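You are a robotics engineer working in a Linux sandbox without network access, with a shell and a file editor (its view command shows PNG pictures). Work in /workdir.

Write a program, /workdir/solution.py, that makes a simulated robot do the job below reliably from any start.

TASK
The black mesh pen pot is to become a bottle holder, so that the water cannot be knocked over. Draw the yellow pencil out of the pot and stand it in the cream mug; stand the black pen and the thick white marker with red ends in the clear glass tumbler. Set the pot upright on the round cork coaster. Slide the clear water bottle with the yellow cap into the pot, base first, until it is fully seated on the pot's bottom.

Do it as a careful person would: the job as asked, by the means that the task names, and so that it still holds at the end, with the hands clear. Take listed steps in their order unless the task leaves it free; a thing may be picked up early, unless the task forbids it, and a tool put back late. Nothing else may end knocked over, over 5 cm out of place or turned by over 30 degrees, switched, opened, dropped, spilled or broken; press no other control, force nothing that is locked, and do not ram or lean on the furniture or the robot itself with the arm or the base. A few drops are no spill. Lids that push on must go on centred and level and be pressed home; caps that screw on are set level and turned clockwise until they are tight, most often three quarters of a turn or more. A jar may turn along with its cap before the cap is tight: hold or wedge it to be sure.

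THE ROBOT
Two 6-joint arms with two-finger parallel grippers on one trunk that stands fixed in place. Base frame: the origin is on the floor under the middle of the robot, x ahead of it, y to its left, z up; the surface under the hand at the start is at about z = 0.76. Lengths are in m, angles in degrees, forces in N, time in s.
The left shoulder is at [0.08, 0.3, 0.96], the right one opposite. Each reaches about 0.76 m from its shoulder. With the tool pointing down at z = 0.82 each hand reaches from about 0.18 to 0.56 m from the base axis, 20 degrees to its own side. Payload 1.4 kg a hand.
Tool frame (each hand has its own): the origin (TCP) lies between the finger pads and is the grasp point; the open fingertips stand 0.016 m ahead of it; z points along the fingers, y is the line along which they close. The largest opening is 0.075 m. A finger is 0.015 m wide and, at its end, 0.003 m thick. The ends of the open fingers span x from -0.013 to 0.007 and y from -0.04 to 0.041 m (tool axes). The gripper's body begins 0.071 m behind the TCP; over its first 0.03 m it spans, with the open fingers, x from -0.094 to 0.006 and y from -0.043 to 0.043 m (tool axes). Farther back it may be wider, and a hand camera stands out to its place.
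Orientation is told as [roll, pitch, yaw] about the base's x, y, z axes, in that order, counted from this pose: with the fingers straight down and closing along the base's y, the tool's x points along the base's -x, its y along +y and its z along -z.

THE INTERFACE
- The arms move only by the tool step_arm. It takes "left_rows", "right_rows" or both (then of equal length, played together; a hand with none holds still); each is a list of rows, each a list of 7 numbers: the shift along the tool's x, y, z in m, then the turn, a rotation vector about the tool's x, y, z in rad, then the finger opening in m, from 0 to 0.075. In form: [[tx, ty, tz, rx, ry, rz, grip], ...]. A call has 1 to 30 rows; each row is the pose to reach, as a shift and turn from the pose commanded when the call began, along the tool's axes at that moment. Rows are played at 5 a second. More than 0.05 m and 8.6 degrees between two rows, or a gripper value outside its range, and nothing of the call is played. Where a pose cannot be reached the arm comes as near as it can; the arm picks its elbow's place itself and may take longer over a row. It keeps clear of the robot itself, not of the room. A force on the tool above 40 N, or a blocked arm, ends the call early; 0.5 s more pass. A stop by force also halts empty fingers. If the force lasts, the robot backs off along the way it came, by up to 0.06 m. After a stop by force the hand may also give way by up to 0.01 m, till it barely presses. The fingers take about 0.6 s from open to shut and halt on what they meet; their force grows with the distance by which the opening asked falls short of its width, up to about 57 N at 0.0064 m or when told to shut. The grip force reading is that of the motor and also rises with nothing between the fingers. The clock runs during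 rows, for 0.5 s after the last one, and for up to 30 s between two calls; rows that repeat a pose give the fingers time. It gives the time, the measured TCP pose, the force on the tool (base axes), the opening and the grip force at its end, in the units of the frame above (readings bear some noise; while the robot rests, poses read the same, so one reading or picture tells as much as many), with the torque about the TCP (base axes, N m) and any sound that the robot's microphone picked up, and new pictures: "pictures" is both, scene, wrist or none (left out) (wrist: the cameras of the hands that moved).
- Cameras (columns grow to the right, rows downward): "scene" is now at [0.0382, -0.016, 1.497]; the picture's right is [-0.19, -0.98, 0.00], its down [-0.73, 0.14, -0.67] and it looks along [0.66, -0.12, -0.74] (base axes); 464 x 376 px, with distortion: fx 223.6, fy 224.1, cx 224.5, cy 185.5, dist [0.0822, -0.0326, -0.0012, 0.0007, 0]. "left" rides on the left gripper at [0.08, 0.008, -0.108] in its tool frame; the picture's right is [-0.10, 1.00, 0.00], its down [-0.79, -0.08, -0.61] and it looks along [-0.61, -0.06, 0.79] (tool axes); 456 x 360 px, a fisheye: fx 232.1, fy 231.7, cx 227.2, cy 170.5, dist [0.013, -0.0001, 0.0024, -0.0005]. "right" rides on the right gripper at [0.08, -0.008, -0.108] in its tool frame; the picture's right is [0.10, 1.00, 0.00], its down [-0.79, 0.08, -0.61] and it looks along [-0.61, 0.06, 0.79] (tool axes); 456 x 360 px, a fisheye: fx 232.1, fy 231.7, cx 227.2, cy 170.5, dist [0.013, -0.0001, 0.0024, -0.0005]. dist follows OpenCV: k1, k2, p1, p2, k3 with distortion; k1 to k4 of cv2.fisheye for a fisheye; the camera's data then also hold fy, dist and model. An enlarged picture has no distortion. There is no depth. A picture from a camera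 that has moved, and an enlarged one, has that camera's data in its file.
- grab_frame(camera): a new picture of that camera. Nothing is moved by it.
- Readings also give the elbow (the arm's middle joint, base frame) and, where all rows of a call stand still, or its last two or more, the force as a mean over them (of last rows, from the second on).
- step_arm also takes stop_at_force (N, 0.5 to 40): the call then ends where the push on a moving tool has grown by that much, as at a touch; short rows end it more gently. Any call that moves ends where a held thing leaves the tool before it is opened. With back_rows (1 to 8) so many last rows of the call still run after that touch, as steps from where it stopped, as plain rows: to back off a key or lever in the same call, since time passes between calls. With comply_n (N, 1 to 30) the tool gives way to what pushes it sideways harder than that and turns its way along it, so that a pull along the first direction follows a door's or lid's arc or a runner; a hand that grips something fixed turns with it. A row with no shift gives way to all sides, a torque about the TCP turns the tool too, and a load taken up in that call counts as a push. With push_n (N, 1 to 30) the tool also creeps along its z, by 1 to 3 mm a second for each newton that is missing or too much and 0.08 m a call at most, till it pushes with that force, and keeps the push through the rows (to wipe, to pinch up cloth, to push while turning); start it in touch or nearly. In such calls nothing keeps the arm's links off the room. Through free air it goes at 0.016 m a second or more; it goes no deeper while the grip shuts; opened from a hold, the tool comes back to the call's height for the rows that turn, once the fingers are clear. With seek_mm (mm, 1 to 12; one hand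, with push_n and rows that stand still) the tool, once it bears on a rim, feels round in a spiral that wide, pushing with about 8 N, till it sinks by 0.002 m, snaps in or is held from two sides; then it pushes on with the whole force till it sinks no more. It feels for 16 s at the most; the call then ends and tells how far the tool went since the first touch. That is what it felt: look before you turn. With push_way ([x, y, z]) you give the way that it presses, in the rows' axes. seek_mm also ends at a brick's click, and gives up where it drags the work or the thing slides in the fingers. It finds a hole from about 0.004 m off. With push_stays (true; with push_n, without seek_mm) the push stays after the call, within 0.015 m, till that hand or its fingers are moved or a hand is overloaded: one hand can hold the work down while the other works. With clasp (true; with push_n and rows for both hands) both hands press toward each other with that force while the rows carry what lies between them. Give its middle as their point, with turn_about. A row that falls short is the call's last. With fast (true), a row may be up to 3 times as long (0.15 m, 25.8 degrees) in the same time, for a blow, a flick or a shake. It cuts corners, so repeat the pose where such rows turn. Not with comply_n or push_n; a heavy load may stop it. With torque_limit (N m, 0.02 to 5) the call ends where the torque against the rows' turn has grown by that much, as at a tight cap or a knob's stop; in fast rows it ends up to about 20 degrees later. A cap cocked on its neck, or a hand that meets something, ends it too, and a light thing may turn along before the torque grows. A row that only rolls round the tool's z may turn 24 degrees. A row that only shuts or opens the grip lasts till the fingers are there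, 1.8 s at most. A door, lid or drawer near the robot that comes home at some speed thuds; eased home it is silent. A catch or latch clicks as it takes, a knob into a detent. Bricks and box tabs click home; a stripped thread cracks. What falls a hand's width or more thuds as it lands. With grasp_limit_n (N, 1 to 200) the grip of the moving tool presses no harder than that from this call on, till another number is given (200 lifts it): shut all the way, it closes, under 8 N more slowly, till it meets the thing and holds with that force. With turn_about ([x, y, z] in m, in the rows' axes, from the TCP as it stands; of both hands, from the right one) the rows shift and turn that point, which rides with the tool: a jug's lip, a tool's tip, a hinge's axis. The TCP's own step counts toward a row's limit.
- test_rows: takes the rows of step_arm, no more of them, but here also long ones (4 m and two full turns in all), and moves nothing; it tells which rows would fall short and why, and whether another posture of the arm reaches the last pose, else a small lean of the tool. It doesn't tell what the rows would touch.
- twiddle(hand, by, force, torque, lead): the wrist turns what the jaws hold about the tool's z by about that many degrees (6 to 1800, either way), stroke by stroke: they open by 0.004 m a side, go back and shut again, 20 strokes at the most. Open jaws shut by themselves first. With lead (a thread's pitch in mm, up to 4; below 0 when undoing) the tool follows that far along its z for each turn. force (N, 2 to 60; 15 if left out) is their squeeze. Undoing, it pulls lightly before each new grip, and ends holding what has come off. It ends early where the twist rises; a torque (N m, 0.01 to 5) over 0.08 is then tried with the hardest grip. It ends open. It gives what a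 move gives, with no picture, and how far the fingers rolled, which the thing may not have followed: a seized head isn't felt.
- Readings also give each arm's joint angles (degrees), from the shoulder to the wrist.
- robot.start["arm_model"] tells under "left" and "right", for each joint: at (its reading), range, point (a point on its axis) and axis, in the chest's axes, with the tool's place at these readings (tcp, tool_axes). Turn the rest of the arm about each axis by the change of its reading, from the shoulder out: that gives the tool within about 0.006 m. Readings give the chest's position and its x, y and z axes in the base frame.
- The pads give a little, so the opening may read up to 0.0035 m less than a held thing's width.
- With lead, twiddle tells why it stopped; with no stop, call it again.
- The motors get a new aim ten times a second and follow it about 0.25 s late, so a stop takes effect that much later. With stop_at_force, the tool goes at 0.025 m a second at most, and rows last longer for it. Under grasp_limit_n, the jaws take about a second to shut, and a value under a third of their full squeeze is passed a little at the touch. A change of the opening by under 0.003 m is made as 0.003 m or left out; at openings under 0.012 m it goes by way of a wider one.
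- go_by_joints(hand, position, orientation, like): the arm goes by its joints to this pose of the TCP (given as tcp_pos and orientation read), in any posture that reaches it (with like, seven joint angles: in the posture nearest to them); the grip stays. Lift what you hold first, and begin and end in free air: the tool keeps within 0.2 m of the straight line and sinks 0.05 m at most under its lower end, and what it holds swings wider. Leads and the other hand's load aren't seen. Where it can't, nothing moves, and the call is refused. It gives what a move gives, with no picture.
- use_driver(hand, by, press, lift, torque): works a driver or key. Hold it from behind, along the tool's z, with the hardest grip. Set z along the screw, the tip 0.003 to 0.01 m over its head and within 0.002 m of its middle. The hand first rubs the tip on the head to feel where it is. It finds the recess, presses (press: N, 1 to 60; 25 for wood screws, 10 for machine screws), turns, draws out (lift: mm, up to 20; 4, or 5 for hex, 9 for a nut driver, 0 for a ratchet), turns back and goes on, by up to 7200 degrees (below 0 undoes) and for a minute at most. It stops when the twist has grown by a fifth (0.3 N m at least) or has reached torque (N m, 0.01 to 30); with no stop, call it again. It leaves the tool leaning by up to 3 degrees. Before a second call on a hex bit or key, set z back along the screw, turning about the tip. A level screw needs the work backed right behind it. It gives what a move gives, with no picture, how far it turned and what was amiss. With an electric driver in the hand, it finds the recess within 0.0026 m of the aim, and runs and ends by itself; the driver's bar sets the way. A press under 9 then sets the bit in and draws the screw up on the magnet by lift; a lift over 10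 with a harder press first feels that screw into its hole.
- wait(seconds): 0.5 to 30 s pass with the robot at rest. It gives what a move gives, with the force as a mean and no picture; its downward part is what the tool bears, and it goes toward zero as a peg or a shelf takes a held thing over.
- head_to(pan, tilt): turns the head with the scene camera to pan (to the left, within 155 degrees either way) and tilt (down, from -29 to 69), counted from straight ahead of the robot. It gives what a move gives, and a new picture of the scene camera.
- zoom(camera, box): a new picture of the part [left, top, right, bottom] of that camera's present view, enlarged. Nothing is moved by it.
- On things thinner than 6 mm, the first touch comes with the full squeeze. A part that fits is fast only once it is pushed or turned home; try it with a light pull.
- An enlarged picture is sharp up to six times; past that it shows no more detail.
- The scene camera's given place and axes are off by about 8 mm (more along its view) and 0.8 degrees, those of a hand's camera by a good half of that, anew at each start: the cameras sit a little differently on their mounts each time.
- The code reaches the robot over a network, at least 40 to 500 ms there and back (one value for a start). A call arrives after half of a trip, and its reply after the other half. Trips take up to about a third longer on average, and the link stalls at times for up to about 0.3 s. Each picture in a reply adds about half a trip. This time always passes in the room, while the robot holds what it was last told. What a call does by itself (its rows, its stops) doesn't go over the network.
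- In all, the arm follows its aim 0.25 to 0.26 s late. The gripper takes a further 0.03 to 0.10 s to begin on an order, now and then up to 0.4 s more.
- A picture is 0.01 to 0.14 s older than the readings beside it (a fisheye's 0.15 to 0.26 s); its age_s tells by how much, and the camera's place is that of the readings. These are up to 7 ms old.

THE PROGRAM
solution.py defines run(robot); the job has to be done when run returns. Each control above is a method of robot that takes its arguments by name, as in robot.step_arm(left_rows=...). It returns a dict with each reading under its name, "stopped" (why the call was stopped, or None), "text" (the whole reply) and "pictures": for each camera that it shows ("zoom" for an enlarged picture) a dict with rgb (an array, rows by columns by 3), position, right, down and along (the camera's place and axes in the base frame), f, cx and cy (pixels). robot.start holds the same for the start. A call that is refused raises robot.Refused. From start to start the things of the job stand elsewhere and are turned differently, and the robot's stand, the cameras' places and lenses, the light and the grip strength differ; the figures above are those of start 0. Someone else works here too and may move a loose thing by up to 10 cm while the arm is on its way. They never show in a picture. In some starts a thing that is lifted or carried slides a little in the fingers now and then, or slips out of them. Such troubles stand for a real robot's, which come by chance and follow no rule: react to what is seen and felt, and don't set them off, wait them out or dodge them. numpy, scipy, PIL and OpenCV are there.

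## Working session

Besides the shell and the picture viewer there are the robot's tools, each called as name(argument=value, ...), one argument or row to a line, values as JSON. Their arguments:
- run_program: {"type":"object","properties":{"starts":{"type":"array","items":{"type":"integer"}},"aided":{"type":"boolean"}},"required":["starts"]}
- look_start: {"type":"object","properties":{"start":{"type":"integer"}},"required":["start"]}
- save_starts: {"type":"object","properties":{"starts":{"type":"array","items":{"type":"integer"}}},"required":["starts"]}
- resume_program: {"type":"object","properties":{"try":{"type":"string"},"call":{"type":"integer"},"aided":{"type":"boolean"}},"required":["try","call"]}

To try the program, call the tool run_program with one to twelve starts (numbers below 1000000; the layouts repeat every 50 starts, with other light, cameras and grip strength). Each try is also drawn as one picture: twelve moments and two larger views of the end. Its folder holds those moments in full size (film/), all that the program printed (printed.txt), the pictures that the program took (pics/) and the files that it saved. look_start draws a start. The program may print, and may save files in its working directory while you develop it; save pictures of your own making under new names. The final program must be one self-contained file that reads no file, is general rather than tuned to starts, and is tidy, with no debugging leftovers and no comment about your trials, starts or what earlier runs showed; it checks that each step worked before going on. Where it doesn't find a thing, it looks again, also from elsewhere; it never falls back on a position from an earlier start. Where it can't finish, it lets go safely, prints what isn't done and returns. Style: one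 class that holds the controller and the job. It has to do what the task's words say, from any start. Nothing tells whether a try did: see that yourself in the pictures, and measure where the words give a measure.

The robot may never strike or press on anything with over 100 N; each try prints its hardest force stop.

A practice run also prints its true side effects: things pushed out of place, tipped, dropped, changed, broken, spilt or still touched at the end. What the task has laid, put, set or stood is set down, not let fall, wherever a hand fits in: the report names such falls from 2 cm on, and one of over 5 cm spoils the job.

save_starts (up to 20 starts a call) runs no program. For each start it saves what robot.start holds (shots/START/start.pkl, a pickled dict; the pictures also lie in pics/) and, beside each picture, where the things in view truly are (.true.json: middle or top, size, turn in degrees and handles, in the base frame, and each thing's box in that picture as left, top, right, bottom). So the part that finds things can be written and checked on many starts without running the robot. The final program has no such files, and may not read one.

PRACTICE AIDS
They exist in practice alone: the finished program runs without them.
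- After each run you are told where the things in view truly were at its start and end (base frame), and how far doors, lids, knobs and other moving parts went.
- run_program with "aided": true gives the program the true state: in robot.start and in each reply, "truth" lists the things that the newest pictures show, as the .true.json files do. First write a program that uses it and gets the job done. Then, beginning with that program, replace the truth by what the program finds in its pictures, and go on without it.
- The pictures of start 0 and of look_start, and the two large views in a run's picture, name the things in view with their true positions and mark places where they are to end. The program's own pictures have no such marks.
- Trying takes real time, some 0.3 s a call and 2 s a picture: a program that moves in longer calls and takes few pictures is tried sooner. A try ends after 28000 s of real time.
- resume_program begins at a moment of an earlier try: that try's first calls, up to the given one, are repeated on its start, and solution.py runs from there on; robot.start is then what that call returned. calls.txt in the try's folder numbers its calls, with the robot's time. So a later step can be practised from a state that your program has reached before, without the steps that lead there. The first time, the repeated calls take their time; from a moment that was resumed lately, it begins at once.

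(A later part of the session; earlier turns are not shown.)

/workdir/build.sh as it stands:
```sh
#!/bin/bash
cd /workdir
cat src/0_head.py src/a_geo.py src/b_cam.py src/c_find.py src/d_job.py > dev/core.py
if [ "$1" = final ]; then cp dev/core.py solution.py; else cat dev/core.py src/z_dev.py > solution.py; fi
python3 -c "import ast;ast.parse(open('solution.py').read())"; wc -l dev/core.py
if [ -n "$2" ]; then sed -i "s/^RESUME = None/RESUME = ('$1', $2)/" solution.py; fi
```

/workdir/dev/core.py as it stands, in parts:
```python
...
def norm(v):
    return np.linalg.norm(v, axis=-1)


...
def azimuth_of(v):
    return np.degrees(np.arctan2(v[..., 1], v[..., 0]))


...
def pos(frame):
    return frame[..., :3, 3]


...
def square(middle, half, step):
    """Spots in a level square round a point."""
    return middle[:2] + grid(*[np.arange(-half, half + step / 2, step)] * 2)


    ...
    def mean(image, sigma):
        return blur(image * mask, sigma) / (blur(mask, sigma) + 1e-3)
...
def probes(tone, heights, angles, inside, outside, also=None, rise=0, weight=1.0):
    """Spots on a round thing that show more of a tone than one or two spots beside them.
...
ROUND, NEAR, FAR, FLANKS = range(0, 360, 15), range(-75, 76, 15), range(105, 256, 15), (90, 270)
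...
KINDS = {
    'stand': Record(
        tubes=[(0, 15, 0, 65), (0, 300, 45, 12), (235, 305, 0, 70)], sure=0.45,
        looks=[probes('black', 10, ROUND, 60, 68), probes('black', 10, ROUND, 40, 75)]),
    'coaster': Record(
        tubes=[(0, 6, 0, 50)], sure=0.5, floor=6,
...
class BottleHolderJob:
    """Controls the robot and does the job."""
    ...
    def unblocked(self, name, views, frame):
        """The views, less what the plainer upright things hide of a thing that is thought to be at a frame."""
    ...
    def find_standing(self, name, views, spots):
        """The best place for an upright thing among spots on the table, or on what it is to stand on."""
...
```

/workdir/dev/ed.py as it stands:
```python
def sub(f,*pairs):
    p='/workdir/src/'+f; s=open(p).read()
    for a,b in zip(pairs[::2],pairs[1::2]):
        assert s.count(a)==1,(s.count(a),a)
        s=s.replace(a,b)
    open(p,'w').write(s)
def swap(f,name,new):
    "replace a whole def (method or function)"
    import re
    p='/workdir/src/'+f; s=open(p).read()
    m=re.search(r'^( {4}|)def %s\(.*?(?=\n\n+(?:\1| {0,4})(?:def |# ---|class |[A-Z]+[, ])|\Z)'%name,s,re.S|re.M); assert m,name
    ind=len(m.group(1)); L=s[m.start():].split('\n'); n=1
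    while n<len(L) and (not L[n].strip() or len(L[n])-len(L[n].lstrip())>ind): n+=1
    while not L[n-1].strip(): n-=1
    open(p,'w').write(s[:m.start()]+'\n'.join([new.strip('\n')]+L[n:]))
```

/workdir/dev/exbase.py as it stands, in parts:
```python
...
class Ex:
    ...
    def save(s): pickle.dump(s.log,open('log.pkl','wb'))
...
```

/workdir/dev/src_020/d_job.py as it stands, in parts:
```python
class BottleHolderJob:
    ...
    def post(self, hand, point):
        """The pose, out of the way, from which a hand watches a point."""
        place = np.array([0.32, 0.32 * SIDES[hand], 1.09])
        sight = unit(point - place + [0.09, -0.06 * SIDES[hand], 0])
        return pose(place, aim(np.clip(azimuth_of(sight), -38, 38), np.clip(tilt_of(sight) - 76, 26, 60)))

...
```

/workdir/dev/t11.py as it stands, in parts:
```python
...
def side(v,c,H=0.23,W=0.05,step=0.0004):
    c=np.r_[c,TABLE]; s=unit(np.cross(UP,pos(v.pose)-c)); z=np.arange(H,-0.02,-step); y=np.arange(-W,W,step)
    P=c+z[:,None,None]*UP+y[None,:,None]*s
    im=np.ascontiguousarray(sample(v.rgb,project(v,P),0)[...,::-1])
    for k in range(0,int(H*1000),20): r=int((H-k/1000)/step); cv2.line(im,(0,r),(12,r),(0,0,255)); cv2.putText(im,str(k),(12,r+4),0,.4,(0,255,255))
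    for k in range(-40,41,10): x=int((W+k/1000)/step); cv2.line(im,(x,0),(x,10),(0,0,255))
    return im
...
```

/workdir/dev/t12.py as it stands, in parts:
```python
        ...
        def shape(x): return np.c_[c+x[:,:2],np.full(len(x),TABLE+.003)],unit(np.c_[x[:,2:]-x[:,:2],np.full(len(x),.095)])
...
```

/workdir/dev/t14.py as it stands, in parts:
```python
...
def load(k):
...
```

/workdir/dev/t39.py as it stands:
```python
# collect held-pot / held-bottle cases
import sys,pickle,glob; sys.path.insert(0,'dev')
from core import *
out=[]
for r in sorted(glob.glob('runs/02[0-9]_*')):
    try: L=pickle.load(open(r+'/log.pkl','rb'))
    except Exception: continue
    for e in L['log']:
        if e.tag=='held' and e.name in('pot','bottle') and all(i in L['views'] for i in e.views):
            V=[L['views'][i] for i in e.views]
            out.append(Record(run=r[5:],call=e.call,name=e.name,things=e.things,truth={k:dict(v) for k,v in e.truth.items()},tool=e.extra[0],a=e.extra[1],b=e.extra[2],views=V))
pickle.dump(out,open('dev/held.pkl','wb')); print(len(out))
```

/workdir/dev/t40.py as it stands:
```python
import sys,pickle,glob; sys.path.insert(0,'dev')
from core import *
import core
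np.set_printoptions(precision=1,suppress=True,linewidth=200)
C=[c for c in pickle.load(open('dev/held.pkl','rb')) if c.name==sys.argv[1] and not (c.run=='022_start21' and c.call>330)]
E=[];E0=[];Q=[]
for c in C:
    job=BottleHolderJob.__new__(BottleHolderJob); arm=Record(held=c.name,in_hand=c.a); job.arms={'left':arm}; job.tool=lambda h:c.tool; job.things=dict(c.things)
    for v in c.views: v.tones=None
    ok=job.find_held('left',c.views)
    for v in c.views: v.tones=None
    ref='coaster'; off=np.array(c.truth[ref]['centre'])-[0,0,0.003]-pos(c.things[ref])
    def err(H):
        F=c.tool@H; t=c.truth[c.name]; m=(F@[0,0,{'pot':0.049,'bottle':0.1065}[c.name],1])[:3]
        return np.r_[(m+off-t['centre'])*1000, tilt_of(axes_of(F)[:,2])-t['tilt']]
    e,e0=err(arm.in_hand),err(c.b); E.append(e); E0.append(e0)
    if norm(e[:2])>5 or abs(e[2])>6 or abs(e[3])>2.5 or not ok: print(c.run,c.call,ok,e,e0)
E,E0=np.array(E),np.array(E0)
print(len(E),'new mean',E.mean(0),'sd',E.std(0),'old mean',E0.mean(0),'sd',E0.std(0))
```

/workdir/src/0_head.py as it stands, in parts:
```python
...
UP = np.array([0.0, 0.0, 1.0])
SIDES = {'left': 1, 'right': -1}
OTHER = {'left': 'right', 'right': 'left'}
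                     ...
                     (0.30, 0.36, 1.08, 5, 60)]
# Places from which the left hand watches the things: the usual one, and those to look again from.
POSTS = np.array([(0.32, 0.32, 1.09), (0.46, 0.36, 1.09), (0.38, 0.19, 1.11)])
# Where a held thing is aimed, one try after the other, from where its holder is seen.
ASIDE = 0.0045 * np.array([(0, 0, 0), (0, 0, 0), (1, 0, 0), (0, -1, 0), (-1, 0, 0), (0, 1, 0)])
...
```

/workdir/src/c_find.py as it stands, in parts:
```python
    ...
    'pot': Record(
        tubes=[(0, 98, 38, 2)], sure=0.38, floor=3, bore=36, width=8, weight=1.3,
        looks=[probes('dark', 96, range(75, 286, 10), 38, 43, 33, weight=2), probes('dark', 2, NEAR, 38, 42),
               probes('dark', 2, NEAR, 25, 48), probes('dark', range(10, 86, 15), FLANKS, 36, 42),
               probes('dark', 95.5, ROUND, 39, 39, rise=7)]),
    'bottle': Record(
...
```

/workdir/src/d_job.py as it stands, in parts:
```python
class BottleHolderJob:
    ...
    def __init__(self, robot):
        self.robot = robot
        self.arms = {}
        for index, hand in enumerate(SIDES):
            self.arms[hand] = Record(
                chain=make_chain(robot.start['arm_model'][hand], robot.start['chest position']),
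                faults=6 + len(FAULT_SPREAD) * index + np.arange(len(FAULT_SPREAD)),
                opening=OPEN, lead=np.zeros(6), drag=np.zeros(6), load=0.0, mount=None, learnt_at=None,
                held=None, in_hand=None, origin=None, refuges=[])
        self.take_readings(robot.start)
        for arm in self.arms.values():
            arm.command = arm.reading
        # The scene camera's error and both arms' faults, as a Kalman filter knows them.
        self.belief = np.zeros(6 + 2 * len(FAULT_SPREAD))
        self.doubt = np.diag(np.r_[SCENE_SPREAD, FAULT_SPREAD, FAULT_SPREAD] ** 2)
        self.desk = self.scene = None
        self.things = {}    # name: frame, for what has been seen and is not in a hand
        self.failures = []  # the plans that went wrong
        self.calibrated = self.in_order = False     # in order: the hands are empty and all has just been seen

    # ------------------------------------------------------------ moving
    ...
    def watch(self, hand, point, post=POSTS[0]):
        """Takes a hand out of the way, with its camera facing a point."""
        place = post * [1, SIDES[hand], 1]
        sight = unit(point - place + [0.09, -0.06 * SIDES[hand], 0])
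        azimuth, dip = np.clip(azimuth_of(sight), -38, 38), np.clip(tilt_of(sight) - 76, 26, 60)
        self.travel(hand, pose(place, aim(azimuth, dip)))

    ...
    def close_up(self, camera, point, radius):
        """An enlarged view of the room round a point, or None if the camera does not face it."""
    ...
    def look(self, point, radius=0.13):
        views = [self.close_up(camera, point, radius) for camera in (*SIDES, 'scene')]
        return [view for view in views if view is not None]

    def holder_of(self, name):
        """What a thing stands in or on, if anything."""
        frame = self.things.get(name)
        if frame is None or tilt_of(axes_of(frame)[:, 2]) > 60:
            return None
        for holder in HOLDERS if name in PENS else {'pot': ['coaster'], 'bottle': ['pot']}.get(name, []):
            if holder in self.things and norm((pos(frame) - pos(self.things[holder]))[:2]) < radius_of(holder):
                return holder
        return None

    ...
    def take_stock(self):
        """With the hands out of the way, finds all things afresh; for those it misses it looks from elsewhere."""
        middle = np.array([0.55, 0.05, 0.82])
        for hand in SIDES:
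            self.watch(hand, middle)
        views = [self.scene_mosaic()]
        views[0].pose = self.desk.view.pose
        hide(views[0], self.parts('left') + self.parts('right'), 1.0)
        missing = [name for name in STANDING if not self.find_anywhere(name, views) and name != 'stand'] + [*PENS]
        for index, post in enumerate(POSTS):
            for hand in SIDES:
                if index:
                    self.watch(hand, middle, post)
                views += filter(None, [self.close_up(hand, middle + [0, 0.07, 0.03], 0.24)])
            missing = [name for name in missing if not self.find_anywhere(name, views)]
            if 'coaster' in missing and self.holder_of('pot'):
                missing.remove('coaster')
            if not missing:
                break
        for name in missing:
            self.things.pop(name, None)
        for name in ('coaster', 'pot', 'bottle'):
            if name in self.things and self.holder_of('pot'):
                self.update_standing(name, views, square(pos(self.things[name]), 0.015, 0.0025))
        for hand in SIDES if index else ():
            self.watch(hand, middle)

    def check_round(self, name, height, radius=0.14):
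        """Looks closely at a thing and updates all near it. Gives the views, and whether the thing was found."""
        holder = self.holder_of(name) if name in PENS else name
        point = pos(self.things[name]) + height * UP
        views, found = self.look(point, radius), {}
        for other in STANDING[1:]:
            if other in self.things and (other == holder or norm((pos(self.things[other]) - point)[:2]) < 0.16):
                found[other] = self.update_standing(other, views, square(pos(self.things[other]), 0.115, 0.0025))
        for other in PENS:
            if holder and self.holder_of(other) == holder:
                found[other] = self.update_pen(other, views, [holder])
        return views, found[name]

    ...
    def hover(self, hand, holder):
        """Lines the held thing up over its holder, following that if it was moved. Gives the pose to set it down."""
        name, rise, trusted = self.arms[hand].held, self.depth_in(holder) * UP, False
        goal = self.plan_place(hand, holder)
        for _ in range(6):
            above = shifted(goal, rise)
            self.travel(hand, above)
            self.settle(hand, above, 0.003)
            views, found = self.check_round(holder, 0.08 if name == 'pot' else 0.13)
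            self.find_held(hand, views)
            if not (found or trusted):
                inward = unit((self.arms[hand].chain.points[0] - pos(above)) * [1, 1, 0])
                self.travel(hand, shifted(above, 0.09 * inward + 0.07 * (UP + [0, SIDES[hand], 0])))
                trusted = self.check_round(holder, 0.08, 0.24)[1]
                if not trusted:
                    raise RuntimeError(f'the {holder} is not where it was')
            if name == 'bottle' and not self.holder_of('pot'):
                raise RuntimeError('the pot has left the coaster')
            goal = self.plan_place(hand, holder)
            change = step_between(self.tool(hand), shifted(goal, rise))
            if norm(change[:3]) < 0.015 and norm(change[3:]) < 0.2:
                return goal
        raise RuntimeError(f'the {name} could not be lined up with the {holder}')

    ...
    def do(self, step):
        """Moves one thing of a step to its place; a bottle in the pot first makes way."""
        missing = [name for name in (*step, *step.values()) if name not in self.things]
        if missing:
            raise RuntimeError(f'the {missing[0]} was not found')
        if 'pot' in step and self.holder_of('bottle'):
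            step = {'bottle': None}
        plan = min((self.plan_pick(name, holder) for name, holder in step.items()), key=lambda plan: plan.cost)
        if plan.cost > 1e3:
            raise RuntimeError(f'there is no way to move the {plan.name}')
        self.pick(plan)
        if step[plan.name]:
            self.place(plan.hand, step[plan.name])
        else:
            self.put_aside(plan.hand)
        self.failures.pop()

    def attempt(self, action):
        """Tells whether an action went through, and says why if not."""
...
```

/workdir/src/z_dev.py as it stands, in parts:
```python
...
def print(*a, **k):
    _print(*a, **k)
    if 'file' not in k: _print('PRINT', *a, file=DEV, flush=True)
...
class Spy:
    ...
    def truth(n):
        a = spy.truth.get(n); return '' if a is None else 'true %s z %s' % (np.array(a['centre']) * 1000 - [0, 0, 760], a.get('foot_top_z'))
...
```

View /workdir/view/a.png

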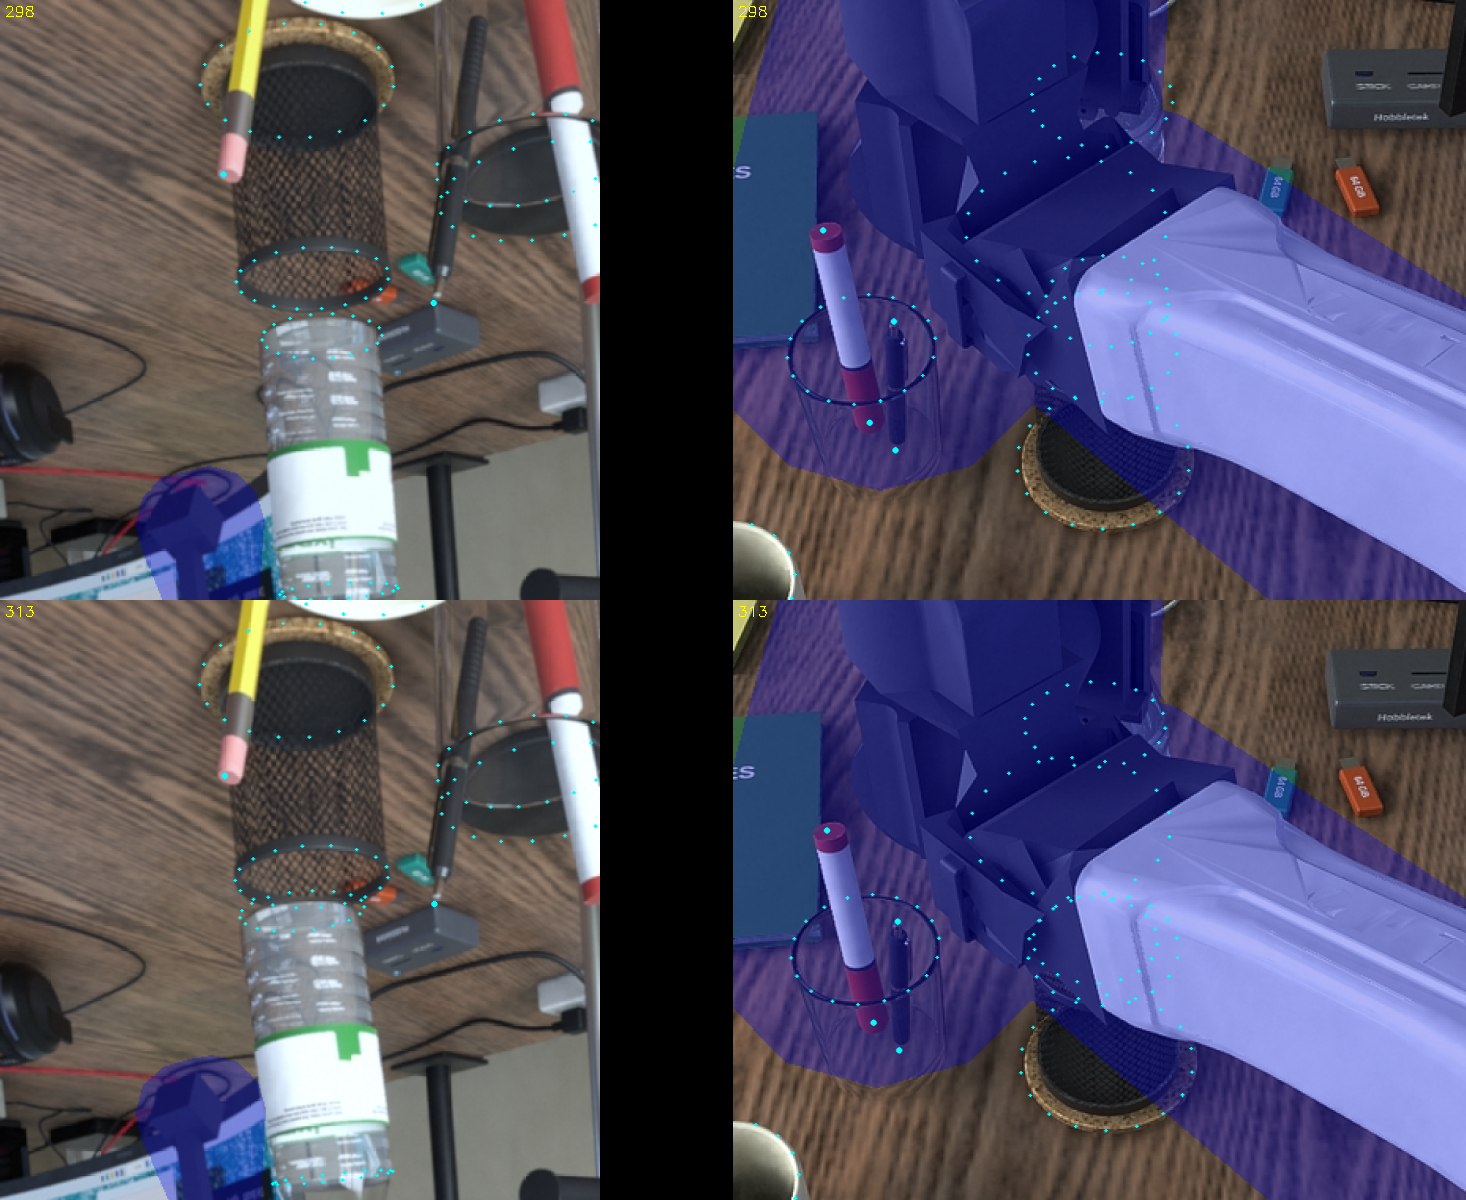

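```bash
cd /workdir && cat > dev/t57a.py <<'EOF'
import sys,pickle,glob; sys.path.insert(0,'dev')
from core import *
out=[]
for r in sorted(glob.glob('runs/029_*')+glob.glob('runs/022_*')):
    if r[5:] in('029_start33','022_start21'): continue
    L=pickle.load(open(r+'/log.pkl','rb')); seen=set()
    for e in L['log']:
        if e.tag=='standing' and e.name=='pot' and e.call not in seen and 'coaster' in e.things and 'pot' in e.things:
            V=[L['views'][i] for i in e.views]
            if any(v.rgb.shape[1]>900 for v in V): continue
            seen.add(e.call)
            out.append(Record(run=r[5:],call=e.call,things=e.things,truth={k:dict(v) for k,v in e.truth.items()},views=V,fit=e.extra))
pickle.dump(out,open('dev/pots.pkl','wb')); print(len(out))
EOF
python3 dev/t57a.py; ls -la dev/pots.pkl
cat > dev/t57.py <<'EOF'
import sys,pickle,glob; sys.path.insert(0,'dev')
from core import *
np.set_printoptions(precision=2,suppress=True,linewidth=200)
C=pickle.load(open('dev/pots.pkl','rb'))
old=[probes('dark', 96, range(75, 286, 10), 38, 43, 33, weight=2), probes('dark', 2, NEAR, 38, 42),
               probes('dark', 2, NEAR, 25, 48), probes('dark', range(10, 86, 15), FLANKS, 36, 42),
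               probes('dark', 95.5, ROUND, 39, 39, rise=7)]
new=old+[probes('black',2,range(-90,91,15),28,46,weight=2),probes('black',range(10,86,15),FLANKS,32,46)]
new2=[probes('dark', 96, range(75, 286, 10), 38, 43, 33, weight=2), probes('dark', 2, NEAR, 38, 42),probes('dark', range(10, 86, 15), FLANKS, 36, 42),
      probes('dark', 95.5, ROUND, 39, 39, rise=7),probes('black',2,range(-90,91,15),28,46,weight=3),probes('black',(5,15,25),FLANKS,28,46)]
R=[]
for c in C:
    job=BottleHolderJob.__new__(BottleHolderJob); job.things=dict(c.things); row=[]
    for looks in (old,new,new2):
        KINDS['pot'].looks=looks; KINDS['pot'].sure=1
        V=job.unblocked('pot',c.views,c.things['pot'])
        f=job.find_standing('pot',V,square(pos(c.fit[0]),0.015,0.0025))
        off=np.array(c.truth['coaster']['centre'])-pos(c.things['coaster'])
        qt=0
        if 'tumbler' in c.things: qt=job.find_standing('pot',V,square(pos(c.things['tumbler']),0.015,0.0025)).quality
        row.append([*((pos(f.frame)+off-c.truth['pot']['centre'])[:2]*1000),f.quality,qt,norm((np.array(c.truth['bottle']['centre'])-c.truth['pot']['centre'])[:2])<0.01 and c.truth['bottle']['centre'][2]<0.93])
    for v in c.views: v.tones=None
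    R.append(row)
R=np.array(R,float); np.save('dev/t57.npy',R)
for k in range(3):
  for inside in (0,1):
    r=R[R[:,0,4]==inside,k]; print(k,inside,len(r),'mean',r[:,:2].mean(0),'sd',r[:,:2].std(0),'err',np.percentile(norm(r[:,:2]),[50,90,100]),'q',np.percentile(r[:,2],[0,5,25,50,90]),'tumbler q',np.percentile(r[:,3],[50,90,100]))
EOF
time python3 dev/t57.py
```

```text
162
-rw-r--r-- 1 agent agent 364377149 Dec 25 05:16 dev/pots.pkl
0 0 144 mean [3.06 1.96] sd [20.69 14.38] err [  1.95   4.86 170.59] q [0.13 0.3  0.45 0.52 0.6 ] tumbler q [0.25 0.4  0.5 ]
0 1 18 mean [ 0.69 -0.96] sd [1.3 1.3] err [1.84 3.39 4.3 ] q [0.34 0.44 0.5  0.54 0.6 ] tumbler q [0.19 0.34 0.34]
1 0 144 mean [2.99 1.81] sd [20.48 15.16] err [  2.1    4.43 170.66] q [0.16 0.28 0.6  0.66 0.72] tumbler q [0.24 0.33 0.52]
1 1 18 mean [ 0.61 -0.9 ] sd [1.38 1.3 ] err [1.73 3.52 4.34] q [0.45 0.58 0.62 0.67 0.72] tumbler q [0.16 0.28 0.3 ]
2 0 144 mean [3.36 1.71] sd [21.38 15.24] err [  1.84   4.62 170.21] q [0.16 0.27 0.63 0.69 0.76] tumbler q [0.25 0.34 0.58]
2 1 18 mean [ 0.5  -0.65] sd [1.45 1.65] err [2.12 3.52 4.56] q [0.41 0.59 0.64 0.67 0.74] tumbler q [0.21 0.28 0.35]
real	0m33.875s
user	0m33.381s
sys	0m0.607s
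```

```bash
cd /workdir && python3 dev/t39.py && python3 dev/t40.py pot | tail -8 && python3 - <<'EOF'
import sys; sys.path.insert(0,'dev')
from ed import *
sub('c_find.py',"tubes=[(0, 98, 38, 2)], sure=0.38,","tubes=[(0, 98, 38, 2)], sure=0.47,",
"               probes('dark', 95.5, ROUND, 39, 39, rise=7)]),",
"""               probes('dark', 95.5, ROUND, 39, 39, rise=7), probes('black', range(10, 86, 15), FLANKS, 32, 46),
               probes('black', 2, range(-90, 91, 15), 28, 46, weight=2)]),""")
EOF
./build.sh && python3 dev/t40.py pot | tail -8
```

```text
142
020_start12 200 True [ 1.3 -1.7 -1.3 -2.6] [ 2.8 -0.7 -5.6 -2.3]
022_start25 252 True [ 1.7 -0.9 -0.9 -2.6] [ 0.8 -1.  -0.7 -2.7]
029_start37 236 True [-0.  -2.5 -1.  -3.2] [-0.  -2.5 -1.  -3.2]
029_start39 247 True [ 0.4 -1.5 -0.6 -2.9] [ 0.4 -1.5 -0.6 -2.9]
68 new mean [ 1.  -1.  -1.2 -0.5] sd [1.1 1.1 0.9 1.2] old mean [ 0.9 -1.  -0.7 -0.5] sd [1.1 1.1 2.5 1.3]
1491 dev/core.py
020_start12 200 True [ 1.4 -1.6 -1.3 -2.7] [ 2.8 -0.7 -5.6 -2.3]
029_start21 249 True [ 1.6  1.5 -2.6  2.5] [ 1.3  1.4 -2.6  2.4]
029_start21 257 True [ 1.4  0.4 -3.8 -2.7] [ 1.6 -0.2 -3.4 -1.9]
029_start32 251 True [ 0.5 -2.7 -1.5 -2.9] [ 0.6 -2.6 -2.  -2.1]
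029_start37 236 True [-0.1 -2.6 -1.  -3.2] [-0.  -2.5 -1.  -3.2]
029_start39 247 True [ 0.5 -2.1 -0.5 -2.8] [ 0.4 -1.5 -0.6 -2.9]
68 new mean [ 1.1 -1.  -1.2 -0.6] sd [1.1 1.2 1.  1.2] old mean [ 0.9 -1.  -0.7 -0.5] sd [1.1 1.1 2.5 1.3]
```

```bash
cd /workdir && cat > dev/t58.py <<'EOF'
import json,glob,numpy as np
np.set_printoptions(precision=2,suppress=True,linewidth=200)
P={}
for f in glob.glob('shots/*/pics/*scene*.true.json')+glob.glob('shots/*/*scene*.true.json'):
    J=json.load(open(f)); J=J if isinstance(J,list) else J.get('things',J)
    for a in J:
        c=a.get('centre') or a.get('middle')
        if c: P.setdefault(a['name'],[]).append(c)
for n,p in P.items():
    p=np.array(p)
    if len(p)>20 and p[:,0].min()<0.9: print(n,len(p),p.min(0),p.max(0))
print(np.array(P['coaster'])[:,:2].T)
EOF
python3 dev/t58.py; grep -h 'PICK bottle' runs/02[0129]*/dev.txt | awk '{print $NF}' | sort | uniq -c; grep -h "plan place ('.*'pot')" runs/029*/dev.txt | cut -d']' -f2- | awk '{print}' | head -30
```

```text
pencil 39 [ 0.36 -0.08  0.85] [0.63 0.19 0.85]
mug 39 [0.42 0.17 0.81] [0.66 0.39 0.81]
marker pen 39 [ 0.37 -0.08  0.83] [0.59 0.16 0.83]
tumbler 39 [ 0.48 -0.    0.81] [0.72 0.25 0.81]
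pen 41 [ 0.37 -0.07  0.77] [0.74 0.34 0.83]
pen pot 39 [ 0.39 -0.07  0.81] [0.61 0.16 0.81]
coaster 39 [ 0.45 -0.23  0.76] [0.71 0.03 0.76]
water bottle 39 [ 0.39 -0.34  0.87] [ 0.64 -0.02  0.87]
lid 37 [ 0.39 -0.33  0.97] [ 0.64 -0.02  0.97]
escape key 39 [ 0.46 -0.62  0.8 ] [ 0.56 -0.52  0.8 ]
backtick key 39 [ 0.44 -0.62  0.79] [ 0.54 -0.52  0.79]
control key 38 [ 0.37 -0.64  0.79] [ 0.47 -0.54  0.79]
caps lock key 38 [ 0.41 -0.64  0.79] [ 0.51 -0.54  0.79]
tab key 38 [ 0.42 -0.63  0.79] [ 0.52 -0.53  0.79]
shift key 38 [ 0.39 -0.65  0.79] [ 0.49 -0.55  0.79]
one key 24 [ 0.44 -0.64  0.79] [ 0.54 -0.54  0.79]
[[ 0.55  0.55  0.62  0.63  0.65  0.53  0.63  0.59  0.61  0.58  0.62  0.7   0.62  0.49  0.6   0.58  0.56  0.57  0.48  0.47  0.59  0.63  0.68  0.63  0.64  0.67  0.56  0.62  0.45  0.71  0.45  0.68
   0.58  0.64  0.63  0.66  0.64  0.61  0.57]
 [-0.17 -0.07 -0.1  -0.04 -0.06 -0.13 -0.08 -0.2  -0.11 -0.12  0.01 -0.09 -0.13 -0.14 -0.07  0.   -0.12 -0.08 -0.17 -0.11 -0.23 -0.08 -0.01 -0.1  -0.03 -0.18 -0.01 -0.19 -0.12 -0.03 -0.06 -0.06
  -0.11 -0.11 -0.13 -0.11 -0.04 -0.02  0.03]]
     32 right
  plan place ('right', 'pot') [611.1  11.  968.5] az -16 dip -0
  plan place ('right', 'pot') [610.3  12.  967.2] az -16 dip 1
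  plan place ('right', 'pot') [610.3  12.  967.2] az -16 dip 1
  plan place ('right', 'pot') [611.4  12.8 966.8] az -16 dip -2
  plan place ('right', 'pot') [ 592.2 -226.8  969.6] az -8 dip 20
  plan place ('right', 'pot') [ 593.5 -224.2  968.8] az -8 dip 20
  plan place ('right', 'pot') [ 677.2 -175.   970.1] az 8 dip 20
  plan place ('right', 'pot') [ 675.5 -173.6  967.5] az 8 dip 18
  plan place ('right', 'pot') [682.1 -65.4 968.8] az 40 dip 10
  plan place ('right', 'pot') [680.8 -64.8 965.8] az 40 dip 10
  plan place ('right', 'pot') [565.6  31.8 966.6] az 16 dip 20
  plan place ('right', 'pot') [565.4  31.6 966.1] az 16 dip 20
  plan place ('right', 'pot') [ 602.5 -203.9  969.2] az -0 dip 20
  plan place ('right', 'pot') [ 601.4 -203.2  967.7] az -0 dip 19
  plan place ('right', 'pot') [681.  -17.1 966.6] az -8 dip -0
  plan place ('right', 'pot') [678.6 -15.6 964.2] az -8 dip 0
  plan place ('right', 'pot') [ 579.  -108.1  967.8] az 48 dip 20
  plan place ('right', 'pot') [ 581.4 -103.8  965.3] az 48 dip 22
  plan place ('right', 'pot') [630.8 -42.6 968.2] az 24 dip 20
  plan place ('right', 'pot') [631.2 -42.4 967.1] az 24 dip 20
  plan place ('right', 'pot') [555.2 -62.7 969. ] az -0 dip 20
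  plan place ('right', 'pot') [553.4 -61.5 968.9] az -0 dip 19
```

```bash
cd /workdir && python3 - <<'EOF'
import sys; sys.path.insert(0,'dev')
from ed import *
sub('0_head.py',"""# Places from which the left hand watches the things: the usual one, and those to look again from.
POSTS = np.array([(0.32, 0.32, 1.09), (0.46, 0.36, 1.09), (0.38, 0.19, 1.11)])
""","""# Places from which the left hand watches the things (x, y, z, and how far it may turn there): the usual one,
# those to look again from, and one for a view from the side.
POSTS = np.array([(0.32, 0.32, 1.09, 38), (0.46, 0.36, 1.09, 38), (0.38, 0.19, 1.11, 38)])
SIDE_POST = np.array([0.62, 0.25, 1.07, 65])
""")
sub('d_job.py',"""        place = post * [1, SIDES[hand], 1]
""","""        place = post[:3] * [1, SIDES[hand], 1]
""","np.clip(azimuth_of(sight), -38, 38)","np.clip(azimuth_of(sight), -post[3], post[3])",
"""    def holder_of(self, name):""","""    def look_from_side(self, hand, point):
        \"\"\"A further view of a point, if the hand can get to the side post; it comes back from there.\"\"\"
        view = self.attempt(lambda: self.watch(hand, point, SIDE_POST)) and self.close_up(hand, point, 0.14)
        self.watch(hand, point)
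        return [view] if view else []

    def holder_of(self, name):""",
"""    def check_round(self, name, height, radius=0.14):""","""    def check_round(self, name, height, radius=0.14, more_views=()):""",
"views, found = self.look(point, radius), {}","views, found = [*self.look(point, radius), *more_views], {}",
"""            views, found = self.check_round(holder, 0.08 if name == 'pot' else 0.13)
""","""            side = self.look_from_side(OTHER[hand], pos(self.things[holder]) + 0.13 * UP) if name == 'bottle' else []
            views, found = self.check_round(holder, 0.08 if name == 'pot' else 0.13, more_views=side)
""",
"""        missing = [name for name in (*step, *step.values()) if name not in self.things]
        if missing:
            raise RuntimeError(f'the {missing[0]} was not found')
""","""        missing = [name for name in (*step, *step.values()) if name not in self.things]
        step = {name: holder for name, holder in step.items() if name in self.things and holder in self.things}
        if not step:
            self.things = {}
            raise RuntimeError(f'the {missing[0]} was not found')
""",
"""                    self.watch(hand, middle, post)
""","""                    self.watch(hand, middle, post + self.chance.uniform(-0.03, 0.03, 4) * [1, 1, 0.3, 0])
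""",
"""        self.failures = []  # the plans that went wrong
""","""        self.failures = []  # the plans that went wrong
        self.chance = np.random.default_rng(0)
""")
EOF
grep -n "self.things = {}" -B6 -A3 src/d_job.py | tail -14
```

```text
23-        self.failures = []  # the plans that went wrong
24-        self.chance = np.random.default_rng(0)
25-        self.calibrated = self.in_order = False     # in order: the hands are empty and all has just been seen
--
721-
722-    def do(self, step):
723-        """Moves one thing of a step to its place; a bottle in the pot first makes way."""
724-        missing = [name for name in (*step, *step.values()) if name not in self.things]
725-        step = {name: holder for name, holder in step.items() if name in self.things and holder in self.things}
726-        if not step:
727:            self.things = {}
728-            raise RuntimeError(f'the {missing[0]} was not found')
729-        if 'pot' in step and self.holder_of('bottle'):
730-            step = {'bottle': None}
```

```bash
cd /workdir && ./build.sh
```

```text
1503 dev/core.py
```

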